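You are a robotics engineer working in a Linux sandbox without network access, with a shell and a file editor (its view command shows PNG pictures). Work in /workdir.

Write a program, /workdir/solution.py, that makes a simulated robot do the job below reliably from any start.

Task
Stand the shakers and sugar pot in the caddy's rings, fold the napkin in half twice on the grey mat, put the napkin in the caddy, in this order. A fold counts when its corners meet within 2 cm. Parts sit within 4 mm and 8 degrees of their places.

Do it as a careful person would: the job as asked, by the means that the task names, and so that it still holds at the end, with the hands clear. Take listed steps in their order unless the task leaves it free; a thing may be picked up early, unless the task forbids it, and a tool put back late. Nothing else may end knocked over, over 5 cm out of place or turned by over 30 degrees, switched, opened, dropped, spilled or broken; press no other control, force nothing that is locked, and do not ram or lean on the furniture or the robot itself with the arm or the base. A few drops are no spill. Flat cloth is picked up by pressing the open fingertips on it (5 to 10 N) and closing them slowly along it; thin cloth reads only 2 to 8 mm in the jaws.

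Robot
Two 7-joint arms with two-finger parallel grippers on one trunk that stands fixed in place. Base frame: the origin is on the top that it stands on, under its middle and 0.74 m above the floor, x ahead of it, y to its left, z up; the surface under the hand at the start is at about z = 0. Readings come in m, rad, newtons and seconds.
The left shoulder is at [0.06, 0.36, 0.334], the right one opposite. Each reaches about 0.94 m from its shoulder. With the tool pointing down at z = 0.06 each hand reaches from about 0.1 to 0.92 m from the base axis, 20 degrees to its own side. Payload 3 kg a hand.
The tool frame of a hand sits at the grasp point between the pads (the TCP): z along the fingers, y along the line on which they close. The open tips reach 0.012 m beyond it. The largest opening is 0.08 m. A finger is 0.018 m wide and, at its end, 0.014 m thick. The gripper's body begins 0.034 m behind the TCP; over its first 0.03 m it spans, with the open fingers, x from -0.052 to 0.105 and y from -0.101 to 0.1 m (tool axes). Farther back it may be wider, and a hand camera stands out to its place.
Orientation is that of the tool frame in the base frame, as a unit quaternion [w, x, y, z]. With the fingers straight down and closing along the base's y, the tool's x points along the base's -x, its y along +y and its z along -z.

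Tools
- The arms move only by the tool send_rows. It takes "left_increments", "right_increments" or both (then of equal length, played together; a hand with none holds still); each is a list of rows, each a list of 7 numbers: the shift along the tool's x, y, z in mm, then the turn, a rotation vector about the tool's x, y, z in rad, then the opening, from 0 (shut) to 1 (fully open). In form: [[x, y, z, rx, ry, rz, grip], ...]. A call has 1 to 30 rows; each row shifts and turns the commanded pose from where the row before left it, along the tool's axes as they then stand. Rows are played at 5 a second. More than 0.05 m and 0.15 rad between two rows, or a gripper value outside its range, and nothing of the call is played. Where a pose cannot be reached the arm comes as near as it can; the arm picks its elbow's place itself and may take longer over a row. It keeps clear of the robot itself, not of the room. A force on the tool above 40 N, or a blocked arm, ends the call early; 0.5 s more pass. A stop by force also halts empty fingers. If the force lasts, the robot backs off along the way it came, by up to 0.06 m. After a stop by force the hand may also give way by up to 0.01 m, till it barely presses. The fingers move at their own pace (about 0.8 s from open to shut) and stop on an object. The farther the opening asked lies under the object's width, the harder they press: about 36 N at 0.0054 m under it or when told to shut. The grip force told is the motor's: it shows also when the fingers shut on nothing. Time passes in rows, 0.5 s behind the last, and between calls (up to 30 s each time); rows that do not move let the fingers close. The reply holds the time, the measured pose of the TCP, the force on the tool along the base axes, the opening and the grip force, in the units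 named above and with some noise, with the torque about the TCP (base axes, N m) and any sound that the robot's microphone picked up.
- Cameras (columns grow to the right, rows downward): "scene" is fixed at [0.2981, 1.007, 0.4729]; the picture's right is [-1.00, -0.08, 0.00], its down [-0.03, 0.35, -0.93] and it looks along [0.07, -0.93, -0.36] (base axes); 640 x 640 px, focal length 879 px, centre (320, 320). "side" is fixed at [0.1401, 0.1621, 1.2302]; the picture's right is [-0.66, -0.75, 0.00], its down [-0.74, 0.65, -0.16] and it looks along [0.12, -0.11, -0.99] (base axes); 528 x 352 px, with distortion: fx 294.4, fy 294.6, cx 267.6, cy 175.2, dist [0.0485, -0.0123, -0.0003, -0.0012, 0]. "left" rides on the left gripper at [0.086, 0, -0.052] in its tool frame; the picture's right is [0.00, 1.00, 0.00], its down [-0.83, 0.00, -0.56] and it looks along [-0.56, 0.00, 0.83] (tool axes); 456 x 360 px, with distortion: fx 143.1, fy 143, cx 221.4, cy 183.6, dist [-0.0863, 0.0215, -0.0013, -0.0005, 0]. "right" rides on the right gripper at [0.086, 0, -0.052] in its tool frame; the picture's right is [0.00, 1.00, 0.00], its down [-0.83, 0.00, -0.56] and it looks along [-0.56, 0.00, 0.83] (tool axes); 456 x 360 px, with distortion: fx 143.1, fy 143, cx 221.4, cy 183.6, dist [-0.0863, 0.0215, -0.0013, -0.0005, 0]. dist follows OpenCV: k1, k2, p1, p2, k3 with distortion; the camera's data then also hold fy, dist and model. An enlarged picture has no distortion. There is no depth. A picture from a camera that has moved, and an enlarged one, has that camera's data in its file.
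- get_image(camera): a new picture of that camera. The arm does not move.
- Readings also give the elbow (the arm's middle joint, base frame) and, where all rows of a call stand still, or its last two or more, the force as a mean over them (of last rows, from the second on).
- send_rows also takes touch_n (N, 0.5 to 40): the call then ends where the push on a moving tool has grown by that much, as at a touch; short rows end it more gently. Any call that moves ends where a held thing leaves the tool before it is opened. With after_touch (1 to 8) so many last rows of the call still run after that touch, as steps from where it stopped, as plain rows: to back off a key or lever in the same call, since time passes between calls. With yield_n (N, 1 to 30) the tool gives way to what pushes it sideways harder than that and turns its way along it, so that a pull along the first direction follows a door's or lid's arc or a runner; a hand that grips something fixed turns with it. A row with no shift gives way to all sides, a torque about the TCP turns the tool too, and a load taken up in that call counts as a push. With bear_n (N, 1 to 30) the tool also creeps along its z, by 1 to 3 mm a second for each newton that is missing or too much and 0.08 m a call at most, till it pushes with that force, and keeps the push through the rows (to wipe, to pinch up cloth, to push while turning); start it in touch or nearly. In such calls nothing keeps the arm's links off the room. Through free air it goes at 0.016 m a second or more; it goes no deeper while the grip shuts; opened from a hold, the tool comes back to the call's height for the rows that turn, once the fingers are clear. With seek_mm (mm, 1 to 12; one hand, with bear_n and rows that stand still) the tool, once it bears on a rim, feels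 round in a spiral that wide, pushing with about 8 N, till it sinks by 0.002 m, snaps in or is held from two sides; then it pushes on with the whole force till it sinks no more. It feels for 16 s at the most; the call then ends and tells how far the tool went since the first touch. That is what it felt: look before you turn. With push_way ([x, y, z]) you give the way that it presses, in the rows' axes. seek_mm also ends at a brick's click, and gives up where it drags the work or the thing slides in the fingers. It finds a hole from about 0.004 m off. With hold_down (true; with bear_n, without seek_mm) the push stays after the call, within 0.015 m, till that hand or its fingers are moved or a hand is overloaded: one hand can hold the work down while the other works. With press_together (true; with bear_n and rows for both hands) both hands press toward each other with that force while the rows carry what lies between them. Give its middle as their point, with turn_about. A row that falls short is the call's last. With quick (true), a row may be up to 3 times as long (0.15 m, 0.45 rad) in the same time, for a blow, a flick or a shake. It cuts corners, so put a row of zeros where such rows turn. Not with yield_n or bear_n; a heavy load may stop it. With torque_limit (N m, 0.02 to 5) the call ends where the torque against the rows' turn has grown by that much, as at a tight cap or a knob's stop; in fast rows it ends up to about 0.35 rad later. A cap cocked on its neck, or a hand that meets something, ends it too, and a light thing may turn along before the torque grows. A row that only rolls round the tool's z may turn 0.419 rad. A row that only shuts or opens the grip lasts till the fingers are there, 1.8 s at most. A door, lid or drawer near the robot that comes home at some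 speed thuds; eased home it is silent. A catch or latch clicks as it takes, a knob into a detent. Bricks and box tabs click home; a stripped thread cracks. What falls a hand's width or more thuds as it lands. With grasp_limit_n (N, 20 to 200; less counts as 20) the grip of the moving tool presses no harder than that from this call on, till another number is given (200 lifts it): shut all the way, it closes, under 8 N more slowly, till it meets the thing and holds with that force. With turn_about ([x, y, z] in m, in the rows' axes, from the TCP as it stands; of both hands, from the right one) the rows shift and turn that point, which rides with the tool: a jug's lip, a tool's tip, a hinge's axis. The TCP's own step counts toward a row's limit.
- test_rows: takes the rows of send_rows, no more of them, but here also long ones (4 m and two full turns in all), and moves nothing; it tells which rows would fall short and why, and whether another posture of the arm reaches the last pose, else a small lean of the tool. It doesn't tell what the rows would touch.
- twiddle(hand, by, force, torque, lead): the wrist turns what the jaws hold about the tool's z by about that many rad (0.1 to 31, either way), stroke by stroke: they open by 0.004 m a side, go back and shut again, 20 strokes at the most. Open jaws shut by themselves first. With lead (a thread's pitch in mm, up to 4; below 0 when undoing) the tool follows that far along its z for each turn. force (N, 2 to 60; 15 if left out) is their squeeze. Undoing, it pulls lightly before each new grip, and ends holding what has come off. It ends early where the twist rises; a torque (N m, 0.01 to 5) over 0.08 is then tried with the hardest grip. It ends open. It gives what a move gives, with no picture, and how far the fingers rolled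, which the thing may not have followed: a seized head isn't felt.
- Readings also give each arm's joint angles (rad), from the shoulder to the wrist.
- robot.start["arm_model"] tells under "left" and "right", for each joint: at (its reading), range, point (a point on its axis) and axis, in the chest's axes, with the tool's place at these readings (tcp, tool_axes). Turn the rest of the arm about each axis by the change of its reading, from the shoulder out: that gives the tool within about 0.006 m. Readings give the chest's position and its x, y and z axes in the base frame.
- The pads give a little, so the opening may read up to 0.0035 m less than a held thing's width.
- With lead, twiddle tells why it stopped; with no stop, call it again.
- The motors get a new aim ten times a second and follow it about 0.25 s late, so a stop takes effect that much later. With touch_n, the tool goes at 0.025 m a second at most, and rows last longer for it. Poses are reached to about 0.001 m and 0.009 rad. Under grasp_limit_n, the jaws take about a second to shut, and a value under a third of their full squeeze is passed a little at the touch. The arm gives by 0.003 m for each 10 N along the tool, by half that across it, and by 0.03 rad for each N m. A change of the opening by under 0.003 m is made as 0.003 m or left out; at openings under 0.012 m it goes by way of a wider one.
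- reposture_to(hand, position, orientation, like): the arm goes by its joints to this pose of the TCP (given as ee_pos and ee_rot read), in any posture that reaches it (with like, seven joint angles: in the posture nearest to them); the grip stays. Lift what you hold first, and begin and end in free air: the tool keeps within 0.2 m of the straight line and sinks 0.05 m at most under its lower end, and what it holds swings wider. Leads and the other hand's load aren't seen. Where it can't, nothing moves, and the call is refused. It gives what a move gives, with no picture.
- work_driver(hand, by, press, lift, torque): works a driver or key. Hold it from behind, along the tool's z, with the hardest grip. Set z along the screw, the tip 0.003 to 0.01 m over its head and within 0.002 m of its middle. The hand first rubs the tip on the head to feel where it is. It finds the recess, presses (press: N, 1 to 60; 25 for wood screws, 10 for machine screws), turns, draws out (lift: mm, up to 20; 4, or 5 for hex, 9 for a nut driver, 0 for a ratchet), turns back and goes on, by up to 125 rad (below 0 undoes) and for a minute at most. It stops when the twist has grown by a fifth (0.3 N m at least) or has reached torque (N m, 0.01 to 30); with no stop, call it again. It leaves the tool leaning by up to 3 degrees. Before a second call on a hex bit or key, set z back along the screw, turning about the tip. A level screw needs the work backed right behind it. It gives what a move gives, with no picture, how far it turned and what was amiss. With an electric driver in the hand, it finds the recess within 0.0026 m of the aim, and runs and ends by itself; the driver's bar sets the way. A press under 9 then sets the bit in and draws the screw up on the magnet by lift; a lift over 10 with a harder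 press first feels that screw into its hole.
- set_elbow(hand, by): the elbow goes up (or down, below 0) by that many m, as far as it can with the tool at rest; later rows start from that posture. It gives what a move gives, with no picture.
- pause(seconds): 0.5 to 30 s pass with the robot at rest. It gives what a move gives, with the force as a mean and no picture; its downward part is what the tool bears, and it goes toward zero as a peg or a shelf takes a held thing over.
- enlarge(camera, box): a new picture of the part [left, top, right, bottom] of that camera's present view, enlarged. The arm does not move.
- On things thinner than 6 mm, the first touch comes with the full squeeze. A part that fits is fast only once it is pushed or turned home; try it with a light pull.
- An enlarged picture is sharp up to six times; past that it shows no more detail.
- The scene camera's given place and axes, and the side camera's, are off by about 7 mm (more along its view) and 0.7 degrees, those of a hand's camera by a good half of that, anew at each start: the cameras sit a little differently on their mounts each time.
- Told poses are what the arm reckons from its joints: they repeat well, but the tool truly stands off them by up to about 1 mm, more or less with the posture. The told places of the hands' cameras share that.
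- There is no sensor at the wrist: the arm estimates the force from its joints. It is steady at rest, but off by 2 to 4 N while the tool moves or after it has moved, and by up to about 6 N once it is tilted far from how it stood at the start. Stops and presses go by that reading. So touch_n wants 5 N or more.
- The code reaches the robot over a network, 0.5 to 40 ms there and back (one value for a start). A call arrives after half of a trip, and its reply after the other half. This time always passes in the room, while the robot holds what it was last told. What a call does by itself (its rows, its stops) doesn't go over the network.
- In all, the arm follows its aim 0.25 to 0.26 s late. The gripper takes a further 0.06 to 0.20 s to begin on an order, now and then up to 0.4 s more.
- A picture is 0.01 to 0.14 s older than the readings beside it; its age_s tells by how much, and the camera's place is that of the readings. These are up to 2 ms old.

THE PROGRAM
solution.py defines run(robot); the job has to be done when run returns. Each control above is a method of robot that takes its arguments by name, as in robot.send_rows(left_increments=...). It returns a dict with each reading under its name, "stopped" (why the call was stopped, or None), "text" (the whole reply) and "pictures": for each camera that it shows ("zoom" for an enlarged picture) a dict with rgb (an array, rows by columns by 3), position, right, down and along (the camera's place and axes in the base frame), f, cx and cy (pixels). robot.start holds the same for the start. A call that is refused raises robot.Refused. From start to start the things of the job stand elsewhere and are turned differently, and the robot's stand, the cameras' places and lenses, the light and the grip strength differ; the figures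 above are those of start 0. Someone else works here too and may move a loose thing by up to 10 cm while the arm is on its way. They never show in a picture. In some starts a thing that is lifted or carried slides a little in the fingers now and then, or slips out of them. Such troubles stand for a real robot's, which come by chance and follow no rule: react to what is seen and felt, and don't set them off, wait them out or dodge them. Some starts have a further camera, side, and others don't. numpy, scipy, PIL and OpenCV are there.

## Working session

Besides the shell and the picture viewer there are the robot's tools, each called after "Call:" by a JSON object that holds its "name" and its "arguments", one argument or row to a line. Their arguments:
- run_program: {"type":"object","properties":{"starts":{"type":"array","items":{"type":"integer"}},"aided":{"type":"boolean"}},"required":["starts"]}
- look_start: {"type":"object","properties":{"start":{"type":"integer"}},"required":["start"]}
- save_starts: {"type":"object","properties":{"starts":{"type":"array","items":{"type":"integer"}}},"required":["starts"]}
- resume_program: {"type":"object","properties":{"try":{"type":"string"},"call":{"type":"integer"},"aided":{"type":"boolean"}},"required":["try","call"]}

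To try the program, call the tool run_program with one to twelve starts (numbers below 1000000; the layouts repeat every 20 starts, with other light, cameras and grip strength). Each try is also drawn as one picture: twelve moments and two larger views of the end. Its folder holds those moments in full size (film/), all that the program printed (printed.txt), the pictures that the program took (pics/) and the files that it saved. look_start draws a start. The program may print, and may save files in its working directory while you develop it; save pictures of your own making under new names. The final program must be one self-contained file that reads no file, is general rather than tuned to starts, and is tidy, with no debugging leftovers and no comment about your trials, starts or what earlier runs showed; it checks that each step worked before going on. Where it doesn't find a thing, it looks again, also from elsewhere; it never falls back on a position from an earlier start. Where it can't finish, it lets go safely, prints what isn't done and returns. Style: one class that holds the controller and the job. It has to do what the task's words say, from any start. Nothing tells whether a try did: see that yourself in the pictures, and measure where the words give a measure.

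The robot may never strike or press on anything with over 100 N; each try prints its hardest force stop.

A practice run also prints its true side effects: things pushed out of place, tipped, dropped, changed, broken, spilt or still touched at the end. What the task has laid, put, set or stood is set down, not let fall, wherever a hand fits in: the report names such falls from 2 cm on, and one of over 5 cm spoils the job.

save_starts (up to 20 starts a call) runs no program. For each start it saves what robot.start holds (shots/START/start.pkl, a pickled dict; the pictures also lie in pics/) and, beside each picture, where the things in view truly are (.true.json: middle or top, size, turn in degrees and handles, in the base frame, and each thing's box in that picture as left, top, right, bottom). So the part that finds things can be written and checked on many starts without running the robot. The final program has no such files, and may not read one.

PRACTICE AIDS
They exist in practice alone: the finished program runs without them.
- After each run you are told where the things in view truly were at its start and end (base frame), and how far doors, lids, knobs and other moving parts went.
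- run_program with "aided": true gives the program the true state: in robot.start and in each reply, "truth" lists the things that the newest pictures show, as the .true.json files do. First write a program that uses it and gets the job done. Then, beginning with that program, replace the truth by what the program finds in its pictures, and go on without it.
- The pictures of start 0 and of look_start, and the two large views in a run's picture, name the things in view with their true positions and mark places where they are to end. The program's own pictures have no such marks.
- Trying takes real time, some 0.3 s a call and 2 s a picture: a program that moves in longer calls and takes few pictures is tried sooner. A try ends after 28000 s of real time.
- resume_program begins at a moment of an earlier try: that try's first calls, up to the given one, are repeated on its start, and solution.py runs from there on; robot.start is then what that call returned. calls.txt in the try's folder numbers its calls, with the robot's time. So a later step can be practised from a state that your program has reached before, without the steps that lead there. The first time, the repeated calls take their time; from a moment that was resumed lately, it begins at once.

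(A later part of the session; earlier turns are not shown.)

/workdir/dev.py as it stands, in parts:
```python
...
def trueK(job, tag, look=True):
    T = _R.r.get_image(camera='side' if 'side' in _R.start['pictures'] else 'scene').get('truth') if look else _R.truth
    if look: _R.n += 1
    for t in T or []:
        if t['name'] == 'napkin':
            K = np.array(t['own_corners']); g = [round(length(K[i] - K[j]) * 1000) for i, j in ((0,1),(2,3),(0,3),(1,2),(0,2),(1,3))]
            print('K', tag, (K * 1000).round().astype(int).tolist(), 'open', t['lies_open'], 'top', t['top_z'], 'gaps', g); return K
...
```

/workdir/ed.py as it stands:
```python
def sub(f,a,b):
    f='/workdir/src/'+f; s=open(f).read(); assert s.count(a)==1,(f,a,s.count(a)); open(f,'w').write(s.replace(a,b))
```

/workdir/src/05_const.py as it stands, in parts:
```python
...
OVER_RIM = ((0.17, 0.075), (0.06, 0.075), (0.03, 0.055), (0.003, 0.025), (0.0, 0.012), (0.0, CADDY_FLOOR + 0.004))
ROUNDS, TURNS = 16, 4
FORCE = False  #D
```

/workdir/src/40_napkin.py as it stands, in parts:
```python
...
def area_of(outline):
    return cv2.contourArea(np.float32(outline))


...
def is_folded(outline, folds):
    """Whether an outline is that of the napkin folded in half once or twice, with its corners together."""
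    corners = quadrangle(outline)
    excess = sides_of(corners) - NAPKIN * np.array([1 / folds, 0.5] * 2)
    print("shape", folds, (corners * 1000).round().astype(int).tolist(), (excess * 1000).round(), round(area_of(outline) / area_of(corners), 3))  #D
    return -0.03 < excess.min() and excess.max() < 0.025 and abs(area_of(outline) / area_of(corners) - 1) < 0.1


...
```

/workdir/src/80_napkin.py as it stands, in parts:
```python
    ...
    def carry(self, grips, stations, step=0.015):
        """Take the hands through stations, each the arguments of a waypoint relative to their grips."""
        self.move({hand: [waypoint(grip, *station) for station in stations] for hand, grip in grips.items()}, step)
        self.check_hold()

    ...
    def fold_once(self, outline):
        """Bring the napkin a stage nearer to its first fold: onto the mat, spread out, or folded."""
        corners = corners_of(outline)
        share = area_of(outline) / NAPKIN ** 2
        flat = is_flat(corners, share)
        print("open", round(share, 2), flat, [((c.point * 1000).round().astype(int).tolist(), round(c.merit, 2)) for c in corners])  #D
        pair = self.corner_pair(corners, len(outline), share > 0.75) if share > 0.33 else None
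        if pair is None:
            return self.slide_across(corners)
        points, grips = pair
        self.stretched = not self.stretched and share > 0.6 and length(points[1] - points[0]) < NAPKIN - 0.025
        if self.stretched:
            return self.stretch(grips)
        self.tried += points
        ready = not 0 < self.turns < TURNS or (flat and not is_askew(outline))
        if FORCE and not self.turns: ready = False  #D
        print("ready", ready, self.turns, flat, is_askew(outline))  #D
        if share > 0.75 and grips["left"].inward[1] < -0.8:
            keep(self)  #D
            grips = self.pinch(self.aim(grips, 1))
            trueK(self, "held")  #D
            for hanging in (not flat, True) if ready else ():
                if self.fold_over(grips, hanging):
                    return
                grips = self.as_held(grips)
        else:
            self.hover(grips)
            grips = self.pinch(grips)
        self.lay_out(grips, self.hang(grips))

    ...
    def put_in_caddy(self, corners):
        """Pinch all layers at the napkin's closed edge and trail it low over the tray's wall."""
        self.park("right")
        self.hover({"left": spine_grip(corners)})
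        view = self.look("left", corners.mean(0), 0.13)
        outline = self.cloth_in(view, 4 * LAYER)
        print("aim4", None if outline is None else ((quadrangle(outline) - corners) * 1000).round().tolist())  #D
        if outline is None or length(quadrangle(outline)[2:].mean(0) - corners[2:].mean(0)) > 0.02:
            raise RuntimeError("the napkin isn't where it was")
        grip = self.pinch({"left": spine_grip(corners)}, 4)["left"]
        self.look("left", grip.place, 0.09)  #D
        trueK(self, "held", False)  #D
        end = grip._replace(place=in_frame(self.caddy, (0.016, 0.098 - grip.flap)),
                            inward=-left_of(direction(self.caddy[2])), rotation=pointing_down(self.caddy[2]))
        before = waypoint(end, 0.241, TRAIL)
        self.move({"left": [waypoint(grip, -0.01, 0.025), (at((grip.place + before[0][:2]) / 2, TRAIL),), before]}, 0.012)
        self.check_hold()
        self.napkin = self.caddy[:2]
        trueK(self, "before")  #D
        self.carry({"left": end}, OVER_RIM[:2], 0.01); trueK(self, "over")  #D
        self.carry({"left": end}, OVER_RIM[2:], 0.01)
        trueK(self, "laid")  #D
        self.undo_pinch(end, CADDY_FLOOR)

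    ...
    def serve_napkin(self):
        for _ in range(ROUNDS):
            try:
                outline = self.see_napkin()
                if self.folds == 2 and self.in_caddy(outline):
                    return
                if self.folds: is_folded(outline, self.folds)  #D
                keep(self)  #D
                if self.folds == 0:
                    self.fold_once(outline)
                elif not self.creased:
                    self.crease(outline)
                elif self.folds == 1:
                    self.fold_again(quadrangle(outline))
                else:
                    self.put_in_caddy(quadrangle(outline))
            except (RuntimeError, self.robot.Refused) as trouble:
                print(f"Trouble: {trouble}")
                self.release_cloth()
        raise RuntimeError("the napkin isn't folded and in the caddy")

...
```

```bash
cd /workdir && cat src/05_const.py src/40_napkin.py | grep -v '#D$'
```

```text
OTHER = {"left": "right", "right": "left"}
FULL_OPENING, CLEAR_HEIGHT, STEEP = 0.08, 0.15, 0.9
WRIST_MIDDLE, WRIST_RANGE = {"left": -0.785, "right": 0.785}, 2.7
SURVEY_POSES = (("right", (0.27, 0.24), (0.09, -0.28)), ("right", (0.27, 0.24), (0.05, -0.08)),
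                ("left", (0.27, 0.24), (0.15, 0.23)), ("right", (0.3, -0.15), (0.12, -0.15)),
                ("left", (0.45, 0.2), (0.0, 0.12)), ("right", (0.4, -0.15), (0.03, 0.15)))

# The caddy's shape in its own frame: origin in the tray's middle, rings toward -x.
TRAY_HALF, TRAY_WALL, CADDY_FLOOR, CADDY_TOP = 0.1155, 0.004, 0.005, 0.026
RING_WALL = 0.0027
RINGS = (("shaker", (-0.147, -0.0777), 0.019), ("sugar pot", (-0.147, 0.0), 0.026),
         ("shaker", (-0.147, 0.0777), 0.019))

# Outline and rims (radius, height) of each thing, and where its colour speaks for or against it (the same, weight).
THINGS = {
    "shaker": {"radius": 0.017, "hold": 0.049, "rims": ((0.0158, 0.0555),),
               "outline": ((0.0165, 0.0), (0.017, 0.05), (0.0158, 0.0655), (0.012, 0.07), (0.007, 0.073)),
               "bands": ((0.017, 0.036, 0.33), (0.017, 0.041, 0.33), (0.017, 0.046, 0.33), (0.047, 0.036, -1.0),
                         (0.008, 0.065, -1.0))},
    "sugar pot": {"radius": 0.024, "hold": 0.046, "rims": ((0.022, 0.049), (0.022, 0.053)),
                  "outline": ((0.0235, 0.0), (0.024, 0.045), (0.022, 0.053)),
                  "bands": ((0.024, 0.012, 0.3), (0.024, 0.03, 0.4), (0.024, 0.039, -0.5), (0.024, 0.046, 0.7),
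                            (0.054, 0.016, -1.0), (0.008, 0.065, -1.0))},
}
THING_TOP = 0.073
# Where, from a ring's middle, a thing is lowered until it goes in.
FEELING_ROUND = [radius * np.array([np.cos(angle), np.sin(angle)]) for radius, count in ((0, 1), (0.003, 6), (0.0057, 10))
                 for angle in np.arange(count) * 2 * np.pi / count]
ANY_YAW = (None, *np.arange(24) * np.pi / 12)
Thing = namedtuple("Thing", "kind place yaw floor")
Corner = namedtuple("Corner", "point inward merit index")
NAPKIN = 0.335
# A grip: where the inner fingertip stands, the level direction from the outer tip to it, the direction along the edge
# away from the corner, how far that place is from the edge (flap) and from the corner (margin), and the tips' gap.
Grip = namedtuple("Grip", "place inward along rotation flap margin gap")
MARGIN, FLAP, RUN_UP, STROKE = 0.02, 0.035, 0.021, 0.074
SLIDE_MARGIN, FOLD_MARGIN, DOUBLE_MARGINS, DOUBLE_FLAP = 0.025, 0.04, (0.022, 0.033), 0.044
SPINE_FLAP, SPINE_SHIFT = 0.047, 0.025
# The tool's height with its fingertips on the bare mat.
TIP_HEIGHT, TIP_THICKNESS = 0.012, 0.014
# To pinch so many layers: how much lower the tool aims, and how much higher the inner fingertip is than the outer.
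PINCHES = {1: (0.0015, 0.0008), 2: (0.0014, 0.002), 4: (0.003, 0.0008)}
# A layer of the cloth, lying loose and under a fingertip.
LAYER, SQUASHED = 0.002, 0.0008
# For each fold, the arc on which the held edge comes down: how far short of its place, and how high.
LANDINGS = (((0.115, 0.1), (0.085, 0.07), (0.058, 0.043), (0.036, 0.026), (0.026, 0.022), (0.016, 0.019),
             (0.007, 0.015), (0.001, 0.01)),
            ((0.07, 0.112), (0.046, 0.082), (0.028, 0.047), (0.019, 0.026), (0.016, 0.022), (0.008, 0.019),
             (0.004, 0.015), (0.001, 0.01)))
# The way of the held edge before the second fold: how far back from the farthest place, and how high.
RAISING = ((0.0, 0.19), (0.02, 0.125), (0.04, 0.115))
# For each fold, how much farther and inward the hands go, for the cloth that the pinch and the fold take up.
ALLOWANCES = ({"left": (0.02, -0.0105), "right": (0.011, 0.0065)},
              {"left": (0.004, 0.0035), "right": (0.004, -0.0035)})
# Where, from its middle, the open fingers press the first fold flat.
CREASING = (0.047, -0.047, -0.094, 0.094)
PACES = (0.015, 0.008)
# How much of the lower half's sliding, early in the second fold, the hands follow.
FOLLOW = 0.7
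# To trail the hanging napkin face down: how far in from the mat's left edge the hands are, how high, and their lean.
UNFURL = ((0.0, 0.35, 0.35), (0.03, 0.315, 0.35), (0.11, 0.27, 0.35), (0.24, 0.12, 0.15), (0.29, 0.07, 0.05))
# To lift it from there and drape it face up: how far back from the lane's end the hands are, how high, and their lean.
DRAPE = ((0.06, 0.15, 0.2), (0.05, 0.25, 0.4), (0.0, 0.37, 0.5), (0.0, 0.35, 0.5), (0.03, 0.315, 0.5), (0.11, 0.27, 0.35),
         (0.22, 0.16, 0.1))
# The way of the folded napkin's closed edge into the tray: how far short of its place, and how high.
TRAIL = 0.045
OVER_RIM = ((0.17, 0.075), (0.06, 0.075), (0.03, 0.055), (0.003, 0.025), (0.0, 0.012), (0.0, CADDY_FLOOR + 0.004))
ROUNDS, TURNS = 16, 4


# ---------------------------------------------------------------- the napkin

def cloth_mask(view):
    """The pixels that have the napkin's yellow."""
    tint = tints(view, 0.7)
    return (tint[..., 1] > 0.42) & (tint[..., 0] < 0.1 + 0.2 * tint[..., 1])


def hide_caddy(view, mask, caddy):
    """A mask without the pixels that the caddy's rings and walls cover, or their mirror image in its floor."""
    mask, side = np.uint8(mask), 2 * TRAY_HALF + 0.006
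    boxes = [(*in_frame(caddy, (-0.145, 0.0)), caddy[2], 0.072, 0.212)]
    boxes += [(*caddy[:2] + (TRAY_HALF - TRAY_WALL / 2) * direction(angle), angle, TRAY_WALL + 0.006, side)
              for angle in caddy[2] + np.arange(4) * np.pi / 2]
    for box in boxes:
        corners = np.concatenate([at(rectangle(box), z) for z in (2 * CADDY_FLOOR - CADDY_TOP, CADDY_TOP)])
        cv2.fillConvexPoly(mask, cv2.convexHull(np.int32(project(view, corners).round().clip(-5000, 5000))), 0)
    return mask > 0


def outline_of(view, mask, z):
    """The rim of the largest patch of a mask, laid on a level plane: anticlockwise, a point to the millimetre."""
    patch = largest_blob(opened(closed(mask, 1), 1))
    if patch.sum() < 300:
        return None
    fine = cv2.resize(cv2.GaussianBlur(np.float32(patch), (0, 0), 0.7), None, fx=2, fy=2) > 0.5
    rim = max(cv2.findContours(np.uint8(fine), cv2.RETR_EXTERNAL, cv2.CHAIN_APPROX_NONE)[0], key=len)[:, 0]
    rim = on_plane(view, ndimage.gaussian_filter1d(rim / 2 - 0.25, 1.5, axis=0, mode="wrap"), z)
    rim = rim if cv2.contourArea(np.float32(rim), True) > 0 else rim[::-1]
    along = np.r_[0.0, np.cumsum(np.linalg.norm(np.diff(rim, axis=0), axis=1))]
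    return np.stack([np.interp(np.arange(0, along[-1], 0.001), along, axis) for axis in rim.T], 1)


def area_of(outline):
    return cv2.contourArea(np.float32(outline))


def corners_of(outline):
    """The outline's sharp points and blunt extremes, each with its inward direction and how like a corner it is."""
    def bend(span):
        ahead, behind = np.roll(outline, -span, 0) - outline, outline - np.roll(outline, span, 0)
        return wrap(np.arctan2(*ahead.T[::-1]) - np.arctan2(*behind.T[::-1]))

    def leg(index, way):
        points = outline[(index + way * np.arange(4, 26)) % len(outline)]
        return points.mean(0), unit(points[-6:].mean(0) - points[:6].mean(0))

    sharpness = bend(10) + bend(24)
    hull = cv2.convexHull(np.float32(outline))
    corners = []
    for index in np.flatnonzero((sharpness == ndimage.maximum_filter1d(sharpness, 50, mode="wrap")) & (sharpness > 1.3)):
        (a, ahead), (b, behind) = leg(index, 1), leg(index, -1)
        angle = np.arccos(np.clip(ahead @ behind, -1, 1))
        inward, point = unit(ahead + behind), outline[index]
        blunt = 0.01
        if 0.6 < angle < 2.4:
            meet = a + np.linalg.solve(np.array([ahead, -behind]).T, b - a)[0] * ahead
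            blunt = length(meet - point)
            point = meet if blunt < 0.004 else point
        sunk = max(0.0, cv2.pointPolygonTest(hull, tuple(point), True))
        flaws = np.array([(angle - np.pi / 2) / 0.6, (bend(45)[index] - np.pi / 2) / 0.9, blunt / 0.006, sunk / 0.02])
        if flaws @ flaws < 2.0:
            corners.append(Corner(point, inward, np.exp(-flaws @ flaws), index))
    for outward in direction(bounding_box(outline)[2] + np.array([1, 3, 5, 7]) * np.pi / 4):
        index = np.argmax(outline @ outward)
        if all(length(corner.point - outline[index]) > 0.035 for corner in corners):
            corners.append(Corner(outline[index], -outward, 0.0, index))
    return corners


def corner_toward(outline, outward):
    """Where the edges meet at the corner that lies farthest in a direction, whatever the tip itself does."""
    tip = np.argmax(outline @ outward)
    legs = [outline[(tip + way * np.arange(14, 60)) % len(outline)] for way in (1, -1)]
    ways = [unit(leg[-15:].mean(0) - leg[:15].mean(0)) for leg in legs]
    if abs(ways[0] @ ways[1]) > 0.6:
        return outline[tip]
    reach = np.linalg.solve(np.array([ways[0], -ways[1]]).T, legs[1].mean(0) - legs[0].mean(0))[0]
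    return legs[0].mean(0) + reach * ways[0]


def quadrangle(outline):
    """The corners of a folded napkin: near right, far right, far left, near left."""
    angle = bounding_box(outline)[2]
    return np.array([corner_toward(outline, direction(angle + k * np.pi / 4)) for k in (-3, -1, 1, 3)])


def sides_of(points):
    return np.linalg.norm(np.roll(points, -1, 0) - points, axis=1)


def is_flat(corners, share):
    """Whether the napkin lies open, with four good corners, two taut edges and little slack between these."""
    points = np.array([corner.point for corner in sorted(corners, key=lambda c: c.index) if corner.merit > 0.4])
    if share < 0.92 or len(points) != 4:
        return False
    slack = NAPKIN - sides_of(points).reshape(2, 2).min(0)
    return slack.min() < 0.02 and slack.max() < 0.04


def is_askew(outline):
    """Whether the open napkin is out of square in the sense that adds to the offset which two folds give its layers."""
    near_right, far_right, far_left, near_left = quadrangle(outline)
    return length(far_left - near_right) > length(far_right - near_left) + 0.008


def is_folded(outline, folds):
    """Whether an outline is that of the napkin folded in half once or twice, with its corners together."""
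    corners = quadrangle(outline)
    excess = sides_of(corners) - NAPKIN * np.array([1 / folds, 0.5] * 2)
    return -0.03 < excess.min() and excess.max() < 0.025 and abs(area_of(outline) / area_of(corners) - 1) < 0.1


def edge_offset(view, point, outward, z, reach=0.025):
    """How far beyond a point the cloth ends, over a finger's width; None if it doesn't end within reach."""
    out = np.arange(-reach, reach, 0.0005)
    band = point + out[:, None] * outward + np.linspace(-0.008, 0.008, 9)[:, None, None] * left_of(outward)
    cloth = sample(np.float32(cloth_mask(view)), project(view, at(band, z))) > 0.5
    ends = [out[np.flatnonzero(row)[-1]] for row in cloth if row.any() and not row[-1]]
    return float(np.median(ends)) if len(ends) > 4 else None


def shifted(grip, inward=0.0, along=0.0):
    return grip._replace(place=grip.place + inward * grip.inward + along * grip.along)


def moved(grips, shift):
    return {hand: grip._replace(place=grip.place + shift) for hand, grip in grips.items()}


def back_to_back(grips):
    """Grips close together, with the hands' backs facing and their wrists leant apart as far as they need."""
    pitch = np.interp(length(grips["right"].place - grips["left"].place), (0.1, 0.16), (0.36, 0.2))
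    return {hand: grip._replace(rotation=pointing_down(heading(grip.along), -pitch - more))
            for (hand, grip), more in zip(grips.items(), (0.02, -0.02))}


def far_edge_grips(corners):
    """Grips at the far edge of the halved napkin. Its left end, a loop that stands high, is told from the other corners."""
    left = corners[1] + corners[3] - corners[0]
    ends = (left + (corners[2] - left) * [0.4, 1.0], corners[1])
    along = unit(ends[1] - ends[0])
    inward = -left_of(along)
    return back_to_back({hand: Grip(end + way * margin * along + DOUBLE_FLAP * inward, inward, way * along, None,
                                    DOUBLE_FLAP, margin, DOUBLE_FLAP + RUN_UP)
                         for hand, end, way, margin in zip(HANDS, ends, (1, -1), DOUBLE_MARGINS)})


def spine_grip(corners):
    """A grip on all layers of the twice folded napkin, at its left edge and toward the second fold."""
    along = unit(corners[2] - corners[3])
    return Grip(corners[2:].mean(0) + SPINE_SHIFT * along - SPINE_FLAP * left_of(along), -left_of(along), along,
                pointing_down(heading(along)), SPINE_FLAP, NAPKIN / 4, min(SPINE_FLAP + RUN_UP, FULL_OPENING))


def crease_grip(outline, place):
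    """A grip with both open fingertips on the halved napkin's fold, at a place along it from its middle."""
    start, end = quadrangle(outline)[2:]
    middle, along = (start + end) / 2, unit(end - start)
    inward = left_of(along)
    far, deep = (outline - middle) @ along, (outline - middle) @ inward
    tips = [middle + s * along + (deep[np.abs(far - s) < 0.007].min(initial=0.02) + 0.005) * inward
            for s in place + np.array([-0.5, 0.5]) * (FULL_OPENING + TIP_THICKNESS)]
    inward = left_of(unit(tips[1] - tips[0]))
    return Grip(np.mean(tips, 0), inward, along, pointing_down(heading(inward), -0.1), 0.0, 0.0, FULL_OPENING)


def over_edge(grips, ends):
    """The same grips, moved so that the edge which they hold will end on a line between two points."""
    along, (left, right) = unit(ends[1] - ends[0]), grips.values()
    span = min(length(right.place - left.place), length(ends[1] - ends[0]) - left.margin - right.margin)
    middle = np.mean(ends, 0) + (left.margin - right.margin) / 2 * along
    return {hand: grip._replace(place=middle + way * span / 2 * along + grip.flap * left_of(along),
                                inward=-left_of(along), along=-way * along,
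                                rotation=Rotation.from_euler("z", heading(-way * along) - heading(grip.along)) * grip.rotation)
            for (hand, grip), way in zip(grips.items(), (-1, 1))}


def waypoint(grip, ahead, z, opening=0.0, tilt=0.0):
    """The hand some way inward of a grip, with its tips at a height and the inner one higher than the other by tilt."""
    height = TIP_HEIGHT + abs(grip.rotation.apply([0.008, 0.0, 0.0])[2]) + z
    lean = tilt / (max(opening, 0.02) + TIP_THICKNESS)
    return at(grip.place + ahead * grip.inward, height), leaning(grip.rotation, lean, -grip.inward), opening


def astride(grip, layers=1, part=1.0, z=0.0):
    """The waypoint with the inner fingertip pressed on the cloth, and the outer one a part of its gap away."""
    press, tilt = PINCHES[layers]
    return waypoint(grip, -part * grip.gap / 2, z - press, part * grip.gap, tilt)
```

```bash
cd /workdir && cat s12.py | head -40; grep -h "^shape" runs/144_start4[0-9]/printed.txt runs/144_start5*/printed.txt | cut -c1-200 | head -50; cat runs/144_start49/printed.txt | cut -c1-220 | head -70
```

```text
# s12.py runs: spread and B,C,D - A at every stage after fold 2
import sys,glob,re,ast,numpy as np
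f=lambda v:'(%d %d %d)'%tuple(np.round(v))
for d in sorted(sum([glob.glob(f'/workdir/runs/{a}*') for a in sys.argv[1:] if a[0]!='-'],[]),key=lambda d:(d[:17],int(d.split('start')[1]))):
    L=open(d+'/log.txt').read().split('\n'); E=[]; s=d[23:]; tcp=None
    for l in L:
        m=re.search(r'K (\w+) (\[\[.*\]\])',l)
        if m: E.append((m.group(1),np.array(ast.literal_eval(m.group(2))),tcp))
        elif '] tcp ' in l: tcp=np.array(ast.literal_eval(l.split('tcp ')[1]))*1000
        elif '] VAR' in l: s+=' '+re.sub(r'0\.0|[(), ]+',' ',l.split('VAR')[1]).replace('  ',' ').strip()+':'
        elif 'w pinch' in l: E.append(('w',ast.literal_eval(l.split('pinch ')[1]),0))
        elif 'Trouble' in l: E.append(('T',0,0))
    tags=[e[0] for e in E]; s+=' n%d'%tags.count('seen0')
    if 'seen1' in tags:
        i=len(tags)-1-tags[::-1].index('seen1'); h=max(j for j in range(i) if tags[j]=='held'); K,T=E[h][1:]
        B=np.argmin(np.linalg.norm(K-T[0],axis=1)); C=np.argmin(np.linalg.norm(K-T[1],axis=1)); A,D=sorted(set(range(4))-{B,C},key=lambda j:E[i][1][j,0])[:2]
        K=E[i][1]; s+=' F1 %d,%d'%(np.linalg.norm(K[B]-K[A]),np.linalg.norm(K[C]-K[D])); on=False
        for t,K,T in E[i+1:]:
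            on=on or t=='seen2'
            if t=='T': s+=' T'
            if not on or t=='T': continue
            if t=='w': s+=' w%d'%(K[0]*1e4); continue
            sp=np.linalg.norm(K[:,None]-K,axis=2).max()
            if t=='seen2': s+=' |'+(''.join(f(K[j]-K[A]) for j in (B,C,D)) if '-s' not in sys.argv else '')+' %d'%sp
            elif '-i' in sys.argv: s+=' %s%d'%(t[0],sp)
    tr=[l.split('Trouble:')[1][:60] for l in L if 'Trouble' in l]
    print(s,*(['T%d'%len(tr),tr[-1]] if tr else []))
```

```bash
cd /workdir && for r in 138 139 140 141 142 143 144; do for d in runs/${r}_start*; do e=$(grep -h "\] shape\|^shape" $d/log.txt | sed 's/.*shape//' | sed -E 's/\[\[.*\]\] //' | tr '\n' '|' | cut -c1-230); echo "${d#runs/} $e"; done; done > /tmp/shape.txt; python3 s12.py 138 139 140 141 142 143 144 -s > /tmp/s12.txt; paste <(cut -c1-60 /tmp/s12.txt) <(sed -E 's/^[0-9]+_start//; s/\. / /g; s/ +/ /g' /tmp/shape.txt | cut -c1-130)
```

```text
40 0: n4 F1 12,33 | 33 w34 | 29	40 1 [-8 3 12 -0.] 0.984| 1 [-7 6 6 1.] 0.973| 2 [ -7 5 -12 -1.] 1.065|
41 1: n3 F1 11,16 | 24 w22 | 36	41 1 [ 7 -3 6 2.] 0.947| 1 [11 -2 1 1.] 0.964| 2 [9 2 2 3.] 0.981|
42 0: n3 F1 13,14 | 18 w25 | 16	42 1 [ 8 -0 11 4.] 0.933| 1 [10 3 12 4.] 0.94| 2 [9 8 5 2.] 0.994|
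43 1: n3 F1 13,18 | 19 w61 | 17	43 1 [11 3 15 6.] 0.912| 1 [10 3 15 3.] 0.938| 2 [ 4 6 11 -2.] 0.986|
44 0: n3 F1 12,13 | 14 w49 | 13	44 1 [9 0 6 2.] 0.934| 1 [8 2 8 2.] 0.953| 2 [3 6 2 1.] 1.012|
45 1: n3 F1 10,15 | 12 w28 | 20	45 1 [ 7 -3 6 1.] 0.947| 1 [10 1 1 -1.] 0.962| 2 [-1 7 10 -6.] 1.016|
46 0: n3 F1 12,15 | 16 w30 | 18	46 1 [ 9 -1 9 2.] 0.93| 1 [ 8 -1 10 2.] 0.948| 2 [ 1 6 9 -1.] 0.99|
47 1: n3 F1 13,13 | 19 w46 | 15	47 1 [11 2 8 3.] 0.932| 1 [9 3 9 3.] 0.933| 2 [ 4 2 5 -3.] 1.015|
48 0: n3 F1 12,16 | 17 w31 | 19	48 1 [12 2 9 2.] 0.93| 1 [14 4 3 2.] 0.947| 2 [ 3 6 11 1.] 0.984|
49 1: n3 F1 11,14 | 16 w35 | 15	49 1 [9 1 7 3.] 0.938| 1 [12 2 3 2.] 0.958| 2 [ 3 7 11 2.] 0.997|
50 0: n3 F1 13,14 | 18 w31 | 17	50 1 [ 9 0 10 3.] 0.936| 1 [ 8 -1 10 2.] 0.952| 2 [ 2 7 12 -3.] 1.012|
51 1: n3 F1 12,13 | 20 w32 | 19	51 1 [ 8 0 13 1.] 0.93| 1 [ 8 1 15 -0.] 0.95| 2 [ 6 7 -0 -9.] 1.062|
40 0: n3 F1 14,18 | 79 w28 | 72	40 1 [ 8 -4 10 0.] 0.958| 1 [ 8 -1 12 1.] 0.948| 2 [ -2 3 7 -11.] 1.048|
41 1: n2 F1 12,12 | 16 w26 | 15	41 1 [ 8 -1 9 5.] 0.928| 1 [ 6 -0 10 3.] 0.943| 2 [-3 7 9 -6.] 1.028|
42 2: n6 F1 29,16 | 41 w30 | 39	42 1 [-6 1 15 5.] 0.954| 1 [-8 -1 13 4.] 0.965| 2 [14 6 -8 5.] 0.992|
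43 3: n12 T2  stopped in row 18 (left hand): the arm was blo	43 
44 0: n3 F1 15,15 | 23 w42 | 16	44 1 [ 8 2 13 6.] 0.914| 1 [ 9 3 13 5.] 0.923| 2 [ 0 6 7 -9.] 1.042|
45 1: n2 F1 12,16 | 17 w32 | 18	45 1 [ 6 -0 10 5.] 0.931| 1 [10 1 8 1.] 0.953| 2 [ 3 7 13 -8.] 1.019|
46 2: n2 F1 7,21 | 26 w88 | 30	46 1 [3 3 7 2.] 0.965| 1 [5 4 7 1.] 0.97| 2 [ 5 13 4 0.] 0.973|
47 3: n12 T3  stopped in row 17 (right hand): the force on t	47 
48 0: n3 F1 12,11 | 15 w28 | 19	48 1 [11 2 10 4.] 0.921| 1 [10 4 11 4.] 0.921| 2 [ 2 10 8 2.] 0.999|
49 1: n3 F1 10,16 | 26 w32 | 27	49 1 [-3 3 14 -0.] 0.973| 1 [ 2 2 5 -0.] 0.974| 2 [ 7 6 13 -16.] 1.051|
50 2: n9 F1 33,18 | 50 w31 T2  stopped in row 17 (right hand	50 1 [-13 -2 -11 20.] 0.937| 1 [ -9 -1 -19 21.] 0.938| 2 [ 8 2 9 -3.] 1.059|
51 3: n5 F1 17,13 | 21 w27 | 21 T2  stopped in row 1 (left h	51 1 [ 9 -3 -5 0.] 0.965| 1 [ 8 -1 -7 1.] 0.959| 2 [ 3 8 11 -26.] 1.057|
40 0: n2 F1 12,12 | 14 w28 | 32	40 1 [6 2 8 4.] 0.927| 1 [ 6 2 10 3.] 0.944| 2 [3 7 1 1.] 0.982|
41 1: n3 F1 12,13 | 17 w94 | 33	41 1 [10 1 5 2.] 0.927| 1 [10 1 5 1.] 0.951| 2 [ 2 6 5 -5.] 0.988|
42 0: n3 F1 12,13 | 15 w37 | 14	42 1 [11 3 12 3.] 0.923| 1 [ 8 4 12 1.] 0.945| 2 [2 6 5 2.] 1.004|
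43 1: n5 F1 34,32 T T7  the napkin isn't where it was	43 1 [ -8 0 -60 -6.] 0.957| 1 [ -7 -4 -62 -2.] 0.965| 1 [ -6 -4 -63 -1.] 0.96| 1 [ -6 -2 -62 -1.] 0.957| 1 [ -7 -4 -62 -2.] 0.963|
44 0: n2 F1 12,14 | 17 w31 | 27	44 1 [9 0 9 5.] 0.931| 1 [12 4 7 1.] 0.947| 2 [ 3 5 12 -8.] 1.002|
45 1: n2 F1 13,15 | 14 w59 | 17	45 1 [ 5 0 12 2.] 0.929| 1 [ 8 3 12 3.] 0.937| 2 [-1 6 18 -9.] 0.993|
46 0: n3 F1 13,14 | 15 w43 | 14	46 1 [ 8 -1 10 2.] 0.938| 1 [ 8 -1 9 2.] 0.937| 2 [-0 7 10 -2.] 0.994|
47 1: n3 F1 12,16 | 16 w28 | 30	47 1 [ 8 2 10 2.] 0.952| 1 [14 5 3 3.] 0.942| 2 [2 9 7 0.] 1.003|
48 0: n3 F1 15,16 | 23 w28 | 33	48 1 [11 1 6 4.] 0.937| 1 [15 2 -2 1.] 0.955| 2 [12 3 5 -3.] 1.004|
49 1: n3 F1 17,15 | 19 w38 | 16	49 1 [11 1 12 5.] 0.921| 1 [11 2 11 5.] 0.923| 2 [ 3 4 9 -1.] 0.98|
50 0: n2 F1 9,26 | 24 w53 | 27	50 1 [ 5 -7 13 3.] 0.97| 1 [ 5 -5 12 1.] 0.968| 2 [ 5 9 0 -4.] 1.008|
51 1: n3 F1 11,14 | 22 w28 | 23	51 1 [ 9 -0 12 3.] 0.929| 1 [ 9 -0 14 4.] 0.942| 2 [ 8 2 9 -5.] 1.009|
40 0: n3 F1 14,17 | 21 w62 | 18	40 1 [ 9 -0 13 3.] 0.922| 1 [10 0 12 2.] 0.939| 2 [ 0 6 12 -2.] 0.987|
41 1: n3 F1 12,12 | 19 w23 | 23	41 1 [ 4 -2 4 2.] 0.935| 1 [ 6 -0 5 0.] 0.944| 2 [-2 6 -6 -6.] 1.033|
42 0: n3 F1 14,15 | 19 w47 | 17	42 1 [10 0 15 3.] 0.925| 1 [10 2 15 4.] 0.934| 2 [-2 7 11 -4.] 0.997|
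43 1: n3 F1 13,19 | 27 w28 | 25	43 1 [10 2 13 5.] 0.928| 1 [ 9 2 12 5.] 0.934| 2 [10 7 2 -1.] 1.015|
44 0: n2 F1 13,13 | 18 w26 | 23	44 1 [5 1 5 5.] 0.931| 1 [4 2 6 6.] 0.923| 2 [3 7 9 2.] 0.978|
45 1: n3 F1 17,15 | 24 w23 | 23	45 1 [ 9 -1 11 5.] 0.926| 1 [ 9 -0 10 4.] 0.932| 2 [ 3 -0 7 0.] 1.004|
46 0: n2 F1 12,15 | 21 w30 | 15	46 1 [ 8 -1 11 2.] 0.936| 1 [ 9 0 12 -0.] 0.952| 2 [-1 5 11 -3.] 1.006|
47 1: n3 F1 13,14 | 16 w27 | 21	47 1 [11 1 10 6.] 0.926| 1 [10 3 11 4.] 0.934| 2 [-1 5 -4 -3.] 1.01|
48 0: n3 F1 14,14 | 26 w31 | 32	48 1 [10 3 10 5.] 0.921| 1 [ 9 3 12 3.] 0.935| 2 [ 10 5 2 -15.] 1.073|
49 1: n3 F1 19,14 | 30 w41 | 17	49 1 [12 -0 12 7.] 0.925| 1 [ 9 2 12 8.] 0.928| 2 [ 6 2 5 -4.] 1.03|
50 0: n3 F1 13,13 T | 19 w40 | 14 T1  it found no way there;	50 1 [ 9 -3 14 2.] 0.949| 1 [10 -0 15 1.] 0.945| 2 [ -3 8 15 -11.] 1.02|
51 1: n3 F1 16,14 | 21 w30 | 39	51 1 [11 1 11 6.] 0.917| 1 [10 1 11 5.] 0.927| 2 [ 1 4 15 -8.] 1.005|
40 0: n3 F1 11,12 | 17 w40 | 30	40 1 [6 0 7 2.] 0.933| 1 [ 6 -1 10 0.] 0.96| 2 [-2 6 8 0.] 0.984|
41 1: n3 F1 10,15 | 29 w28 | 32	41 1 [5 1 6 2.] 0.936| 1 [10 0 1 1.] 0.956| 2 [ 16 6 -16 -1.] 1.021|
42 0: n3 F1 13,15 | 25 w37 | 23	42 1 [ 7 -0 17 2.] 0.943| 1 [ 9 3 17 1.] 0.937| 2 [ 8 5 -26 4.] 1.015|
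43 1: n3 F1 20,20 | 58 w40 | 36 T T T w22 T | 94 w28 | 235 T	43 1 [ -4 0 -16 6.] 0.98| 1 [ -3 1 -19 5.] 0.982| 2 [ -4 5 -42 4.] 1.065| 2 [ -6 9 -35 -55.] 1.006| 2 [ 10 -5 -83 -57.] 1.247| 2 [
44 0: n2 F1 14,18 | 19 w44 | 17	44 1 [ 8 -1 12 4.] 0.928| 1 [ 9 1 12 3.] 0.938| 2 [0 5 9 1.] 0.992|
45 1: n3 F1 13,13 | 18 w38 | 24	45 1 [ 5 1 10 2.] 0.935| 1 [ 8 -0 10 2.] 0.948| 2 [ 3 2 8 -0.] 0.994|
46 0: n3 F1 14,14 | 20 w40 | 17	46 1 [ 9 -1 10 3.] 0.937| 1 [ 9 2 11 2.] 0.94| 2 [ 3 5 8 -3.] 0.992|
47 1: n3 T1  stopped in row 11 (left hand): the force on the	47 
48 0: n2 F1 13,14 | 16 w31 | 28	48 1 [ 9 1 15 2.] 0.93| 1 [11 -0 15 3.] 0.941| 2 [ 1 6 -8 3.] 1.007|
49 1: n3 F1 12,14 | 20 w32 | 26	49 1 [ 7 -1 5 3.] 0.937| 1 [7 3 3 2.] 0.95| 2 [-0 5 6 -1.] 1.01|
50 0: n3 F1 13,14 | 16 w40 | 21	50 1 [ 8 1 10 3.] 0.932| 1 [11 2 10 3.] 0.938| 2 [2 5 7 1.] 0.994|
51 1: n4 F1 8,14 | 26 w37 | 33	51 1 [ 2 8 20 -3.] 0.942| 1 [ 8 8 8 -2.] 0.933| 2 [ 4 8 7 -5.] 1.05|
40 0: n3 F1 13,14 | 21 w31 | 17	40 1 [11 0 13 4.] 0.925| 1 [12 3 -0 5.] 0.929| 2 [ 6 5 -0 -0.] 0.987|
41 1: n3 F1 13,15 | 18 | 18 w32 | 22	41 1 [11 1 10 3.] 0.925| 1 [14 2 -6 4.] 0.93| 2 [ 0 8 6 -6.] 1.0| 2 [ 0 -4 9 -6.] 1.022|
42 0: n3 F1 12,15 | 16 w30 | 13	42 1 [ 9 0 14 4.] 0.926| 1 [ 8 4 12 2.] 0.948| 2 [ 0 5 13 -5.] 1.017|
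43 1: n3 F1 13,17 | 19 | 18 w36 | 27	43 1 [13 3 13 2.] 0.955| 1 [18 4 -1 2.] 0.959| 2 [ 6 7 10 -9.] 1.031| 2 [ 6 2 11 -9.] 1.038|
44 0: n3 F1 15,16 | 20 w52 | 17	44 1 [12 -2 15 0.] 0.946| 1 [ 9 -1 12 3.] 0.948| 2 [ -2 7 15 -13.] 1.031|
45 1: n3 F1 12,16 | 26 | 26 w32 | 28	45 1 [10 -1 9 2.] 0.937| 1 [12 1 10 2.] 0.948| 2 [ 9 5 -2 -11.] 1.04| 2 [ 11 -1 3 -11.] 1.052|
46 0: n3 F1 14,14 | 20 w47 | 19	46 1 [ 6 -1 13 3.] 0.934| 1 [7 2 9 3.] 0.946| 2 [ 0 6 8 -3.] 1.0|
47 1: n3 F1 14,21 | 30 | 29 w28 | 29	47 1 [13 4 -4 2.] 0.943| 1 [14 6 -6 5.] 0.933| 2 [13 4 18 -8.] 1.026| 2 [14 -2 22 -5.] 1.027|
48 0: n3 F1 12,14 | 16 w34 | 17	48 1 [ 8 -0 14 4.] 0.933| 1 [ 9 2 11 3.] 0.949| 2 [ 2 7 14 -9.] 1.02|
49 1: n3 F1 13,8 | 26 | 25 w38 | 26	49 1 [ 0 -1 11 2.] 0.947| 1 [1 0 8 0.] 0.956| 2 [ 4 6 4 -14.] 1.054| 2 [ 4 -3 6 -17.] 1.075|
50 0: n3 F1 11,17 | 28 w34 | 26	50 1 [10 -1 5 3.] 0.955| 1 [ 15 4 -13 3.] 0.96| 2 [13 7 2 -9.] 1.075|
51 1: n3 F1 12,12 | 19 | 19 w32 | 20	51 1 [ 6 -1 11 2.] 0.935| 1 [ 6 -1 11 1.] 0.957| 2 [ 5 6 9 -2.] 0.999| 2 [ 3 3 9 -1.] 1.0|
40 0: n3 F1 13,13 | 20 w31 | 18	40 1 [11 -0 10 3.] 0.933| 1 [10 1 8 2.] 0.957| 2 [6 5 1 3.] 0.991|
41 1: n5 F1 16,13 | 21 w28 | 32 T1  an arm fell short of its	41 1 [ 6 -2 11 1.] 0.931| 1 [13 1 3 -1.] 0.933| 2 [-1 3 14 -5.] 0.994|
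42 0: n3 F1 14,15 | 22 w90 | 17	42 1 [ 8 2 16 1.] 0.945| 1 [ 7 4 13 2.] 0.948| 2 [10 6 7 5.] 0.973|
43 1: n5 F1 15,15 | 23 w40 | 16 T1  an arm fell short of its	43 1 [ 3 8 18 3.] 0.917| 1 [ 3 9 14 1.] 0.926| 2 [ 7 2 9 -13.] 1.023|
44 0: n3 F1 15,13 | 21 w34 | 20	44 1 [ 8 1 10 5.] 0.926| 1 [12 2 3 4.] 0.933| 2 [ 3 7 8 -2.] 0.965|
45 1: n5 F1 14,13 | 18 w32 | 13 T1  an arm fell short of its	45 1 [ 7 4 15 1.] 0.91| 1 [ 6 4 10 -0.] 0.934| 2 [-2 5 12 -6.] 1.018|
46 0: n3 F1 16,14 | 20 w30 | 17	46 1 [ 8 1 11 4.] 0.926| 1 [15 1 -1 1.] 0.946| 2 [ 4 10 4 1.] 0.962|
47 1: n5 F1 15,10 | 20 w27 | 35 T1  an arm fell short of its	47 1 [ 7 2 17 2.] 0.929| 1 [ 6 2 12 1.] 0.939| 2 [-6 5 11 -9.] 1.007|
48 0: n3 F1 12,15 | 23 w36 | 25	48 1 [12 0 10 3.] 0.93| 1 [12 3 11 3.] 0.943| 2 [ 4 5 7 -4.] 1.033|
49 1: n5 F1 16,10 | 181 w32 | 26 T1  an arm fell short of it	49 1 [ 4 3 11 3.] 0.915| 1 [11 3 1 2.] 0.921| 2 [ 10 -4 -13 16.] 1.004|
50 0: n3 F1 13,14 | 23 w31 | 18	50 1 [12 1 10 0.] 0.934| 1 [17 2 -2 2.] 0.936| 2 [ 8 5 5 -1.] 0.996|
51 1: n5 F1 16,13 | 184 w25 | 185 T1  an arm fell short of i	51 1 [ 6 1 17 1.] 0.922| 1 [15 2 7 0.] 0.934| 2 [ -4 -4 -20 22.] 1.065|
```

```bash
cd /workdir && python3 - <<'EOF'
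from ed import sub
sub('05_const.py', '{"left": (0.004, 0.0035), "right": (0.004, -0.0035)})', '{"left": (0.008, 0.0035), "right": (0.006, -0.0035)})')
sub('80_napkin.py', '''        self.carry({"left": end}, OVER_RIM[:2], 0.01); trueK(self, "over")  #D
        self.carry({"left": end}, OVER_RIM[2:], 0.01)
''', '''        self.carry({"left": end}, OVER_RIM, 0.01)
''')
sub('40_napkin.py', "return -0.03 < excess.min() and excess.max() < 0.025 and abs(area_of(outline) / area_of(corners) - 1) < 0.1",
    "return np.abs(excess).max() < 0.035 and abs(area_of(outline) / area_of(corners) - 1) < 0.15")
sub('80_napkin.py', '''                if self.folds: is_folded(outline, self.folds)  #D
''', '''                if self.folds == 1 and not is_folded(outline, 1):
                    self.folds, self.creased = 0, False
''')
sub('80_napkin.py', '''        if FORCE and not self.turns: ready = False  #D
''', '')
sub('05_const.py', 'FORCE = False  #D\n', '')
EOF
cat src/60_ctrl.py src/90_run.py | grep -v '#D$'; sh mkfinal.sh
```

```text
class CaddyJob:
    """The controller of the two arms and their cameras, and the steps of the job."""

    def __init__(self, robot):
        self.robot = robot
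        self.reading = start = robot.start
        self.opening = {hand: FULL_OPENING for hand in HANDS}
        self.shoulder = {hand: np.add(start["arm_model"][hand]["point"][0], start["chest position"]) for hand in HANDS}
        self.lens = {hand: (start["pictures"][hand], *self.pose(hand)) for hand in HANDS}
        self.mount = {hand: np.zeros(6) for hand in HANDS}
        self.mat = self.caddy = self.napkin = None
        self.loose, self.held = [], []
        self.filled = set()
        self.folds = self.turns = 0
        self.tried, self.stretched, self.creased = [], False, False

    # ------------------------------------------------------------ moving

    def position(self, hand):
        return np.array(self.reading[hand + "_ee_pos"])

    def rotation(self, hand):
        return Rotation.from_quat(np.roll(self.reading[hand + "_ee_rot"], -1))

    def width(self, hand):
        return self.reading[hand + "_grip_width"]

    def bearing(self, hand, place):
        """The direction in which a place lies from the hand's shoulder."""
        return heading(place[:2] - self.shoulder[hand][:2])

    def wrist_turn(self, hand, place, yaw):
        """How far the wrist is turned from the middle of its range with the hand's back facing yaw."""
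        return wrap(yaw - self.bearing(hand, place) - WRIST_MIDDLE[hand])

    def reaches(self, hand, position, rotation):
        """A quick estimate of whether the arm can take a pose."""
        wrist = backed_off(position, rotation, 0.207) - self.shoulder[hand]
        turn = self.wrist_turn(hand, position, yaw_of(rotation))
        return length(wrist) < 0.79 and length(wrist[:2]) > 0.33 and abs(turn) < WRIST_RANGE

    def rows_for(self, paths, step, turn):
        """Rows that take hands together through waypoints (position, rotation, opening), and where each row ends.

        None keeps a part of a waypoint as it was.
        """
        now = {hand: (*self.pose(hand), self.opening[hand]) for hand in paths}
        rows, places = ({hand: [] for hand in paths} for _ in range(2))
        for leg in zip(*paths.values()):
            goal = {hand: [old if new is None else new for old, new in zip(now[hand], (*point, None, None))]
                    for hand, point in zip(paths, leg)}
            shift = {hand: goal[hand][0] - now[hand][0] for hand in paths}
            swing = {hand: (now[hand][1].inv() * goal[hand][1]).as_rotvec() for hand in paths}
            count = int(np.ceil(max(max(length(shift[hand]) / step, length(swing[hand]) / turn, 1) for hand in paths)))
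            for hand in paths:
                for k, opening in enumerate(np.linspace(now[hand][2], goal[hand][2], count + 1)[1:]):
                    rotation = now[hand][1] * Rotation.from_rotvec(swing[hand] * k / count)
                    rows[hand].append([*rotation.inv().apply(shift[hand]) * 1000 / count, *swing[hand] / count,
                                       np.clip(opening / FULL_OPENING, 0, 1)])
                    places[hand].append(now[hand][0] + shift[hand] * (k + 1) / count)
            now = goal
        return {hand: np.array(rows[hand]) for hand in paths}, places

    def move(self, paths, step=0.045, turn=0.14, **options):
        """Play waypoints. Returns whether an asked-for touch ended the move; any other stop is an error."""
        rows, places = self.rows_for(paths, step, turn)
        for first in range(0, len(next(iter(rows.values()))), 30):
            part = {hand: rows[hand][first:first + 30] for hand in paths}
            self.reading = self.robot.send_rows(**{hand + "_increments": part[hand].tolist() for hand in paths},
                                                **options)
            self.opening.update({hand: part[hand][-1, 6] * FULL_OPENING for hand in paths})
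            stopped = self.reading["stopped"]
            if stopped and "as was asked" in stopped:
                return True
            if stopped:
                raise RuntimeError(stopped)
            if any(length(self.position(hand) - places[hand][first:first + 30][-1]) > 0.012 for hand in paths):
                raise RuntimeError("an arm fell short of its aim")
        return False

    def route(self, hand, start, end, height):
        """Poses from one to another: up to a height, across with the wrist turning inside its range, and down."""
        shoulder = self.shoulder[hand]
        first, last = (at(position, max(position[2], height)) for position, _ in (start, end))
        yaws = [self.bearing(hand, position) + WRIST_MIDDLE[hand] + self.wrist_turn(hand, position, yaw_of(rotation))
                for position, rotation in (start, end)]
        leans = [Rotation.from_euler("z", -yaw) * rotation for yaw, (_, rotation) in zip(yaws, (start, end))]
        halfway = Rotation.from_euler("z", np.mean(yaws)) * Rotation.concatenate(leans).mean()
        middle = (first + last) / 2 - shoulder
        middle[:2] *= max(1.0, min(0.42, *(length((p - shoulder)[:2]) for p in (first, last))) / length(middle[:2]))
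        return [(first, start[1]), (shoulder + middle, halfway), (last, end[1]), end]

    def pose(self, hand):
        return self.position(hand), self.rotation(hand)

    def travel(self, hand, position, rotation, opening=None, height=CLEAR_HEIGHT, step=0.045):
        up, across, *down = self.route(hand, self.pose(hand), (position, rotation), height)
        self.move({hand: [up, (*across, opening), *down]}, step)

    def lower(self, hand, height, force=6):
        """Go straight down toward a height until the tool or its load touches; whether it did."""
        return self.move({hand: [(at(self.position(hand), height),)]}, touch_n=force)

    def feasible(self, paths):
        rows, _ = self.rows_for(paths, 0.2, 0.6)
        reply = self.robot.test_rows(**{hand + "_increments": rows[hand].tolist() for hand in paths})
        return "fall short" not in reply["text"]

    def set_opening(self, openings, **options):
        self.move({hand: [(None, None, opening)] * 3 for hand, opening in openings.items()}, **options)

    def attempt(self, action, *arguments, **options):
        """Run a step; whether it went through without trouble."""
        try:
            action(*arguments, **options)
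        except (RuntimeError, self.robot.Refused) as trouble:
            print(f"Trouble: {trouble}")
            return False
        return True

    def rest(self, hand):
        """Take a hand to its own side and see to it that the elbow stands upright there."""
        outward = 0.6 if hand == "left" else -0.6
        position, rotation = at(self.shoulder[hand][:2] + 0.38 * direction(outward), 0.3), pointing_down(outward)
        there = (length(self.position(hand) - position) < 0.02
                 or self.attempt(self.travel, hand, position, rotation, FULL_OPENING))
        if not there or np.abs(self.reading[hand + "_joint angles"])[[2, 4]].max() > 0.3:
            turn = self.wrist_turn(hand, position, yaw_of(rotation)) + WRIST_MIDDLE[hand]
            mirror = -1.0 if hand == "left" else 1.0
            self.reading = self.robot.reposture_to(
                hand=hand, position=position.tolist(), orientation=np.roll(rotation.as_quat(), 1).tolist(),
                like=[mirror * self.bearing(hand, position), 0.0, 0.0, 2.4, 0.0, 0.9, -mirror * turn])

    def park(self, hand):
        """Take a hand out of the other's way; if the other bars it, that one goes first."""
        if not self.attempt(self.rest, hand):
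            self.rest(OTHER[hand])
            self.rest(hand)

    def park_both(self):
        for hand in sorted(HANDS, key=lambda hand: self.position(hand)[1] * (1 if hand == "right" else -1)):
            self.attempt(self.park, hand)

    # ------------------------------------------------------------ looking

    def look(self, hand, centre, half, top=0.0):
        """An enlarged view, by a hand's camera, of the box round a place on the table."""
        picture, position, rotation = self.lens[hand]
        points = np.array([at(centre[:2] + half * np.array([x, y]), z)
                           for x in (-1, 0, 1) for y in (-1, 0, 1) for z in (0.0, top)])
        as_at_start = position + (rotation * self.rotation(hand).inv()).apply(points - self.position(hand))
        lens = make_view(picture)
        rays = np.clip((project(lens, as_at_start) - lens["centre"]) / lens["f"], -2, 2)
        square = (rays ** 2).sum(1, keepdims=True)
        pixels = lens["centre"] + lens["f"] * rays * (1 + picture["dist"][0] * square + picture["dist"][1] * square ** 2)
        size = np.array(picture["rgb"].shape[1::-1])
        low = np.clip(pixels.min(0), 0, size - 40)
        box = np.r_[low, np.clip(pixels.max(0), low + 40, size)]
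        zoom = self.robot.enlarge(camera=hand, box=box.astype(int).tolist())["pictures"]["zoom"]
        return make_view(zoom, self.mount[hand])

    def look_from_above(self, hand, centre, half, shift=(0.05, 0.0), yaw=0.0, pitch=0.3, top=0.0):
        self.travel(hand, at(centre[:2] + np.array(shift), 0.33), pointing_down(yaw, pitch), FULL_OPENING)
        return self.look(hand, centre, half, top)

    def find_workplace(self):
        """Find the mat."""
        self.park("left")
        for centre in ((0.4, -0.25), (0.42, -0.15), (0.4, -0.05), (0.4, -0.45), (0.35, 0.1)):
            mat = find_mat(self.look_from_above("right", np.array(centre), 0.45))
            if mat is not None and self.calibrate(mat):
                return
        raise RuntimeError("the mat wasn't found")

    def calibrate(self, mat):
        """Learn from the mat's edges where it is and how the hands' cameras sit on their mounts; whether that worked."""
        pictures = []
        for hand, shift, yaw, pitch in (("right", (0.1, -0.11), 0.0, 0.45), ("right", (0.1, 0.13), 0.0, 0.35),
                                        ("right", (0.05, 0.08), np.pi / 2, 0.45), ("left", (0.02, 0.23), 0.0, 0.3),
                                        ("left", (0.02, 0.13), -np.pi / 2, 0.3)):
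            if hand == "left":
                self.park("right")
            view = self.look_from_above(hand, mat, mat[3:] / 2 + 0.05, shift, yaw, pitch)
            pictures.append((hand, view["picture"]))
        self.park("left")
        mat, mount, share = fit_mounts(pictures, mat)
        if share > 0.4:
            self.mat, self.mount = mat, mount
        return share > 0.4


def run(robot):
    CaddyJob(robot).do()
1599 solution.py
solution.py: 39
solution.py: 75
solution.py: 511
solution.py: 599
solution.py: 635
solution.py: 849
solution.py: 870
solution.py: 893
solution.py: 937
solution.py: 946
solution.py: 1329
solution.py: 1340
solution.py: 1419
solution.py: 1428
solution.py: 1433
solution.py: 1518
solution.py: 1535
python3.13: No module named pyflakes
```

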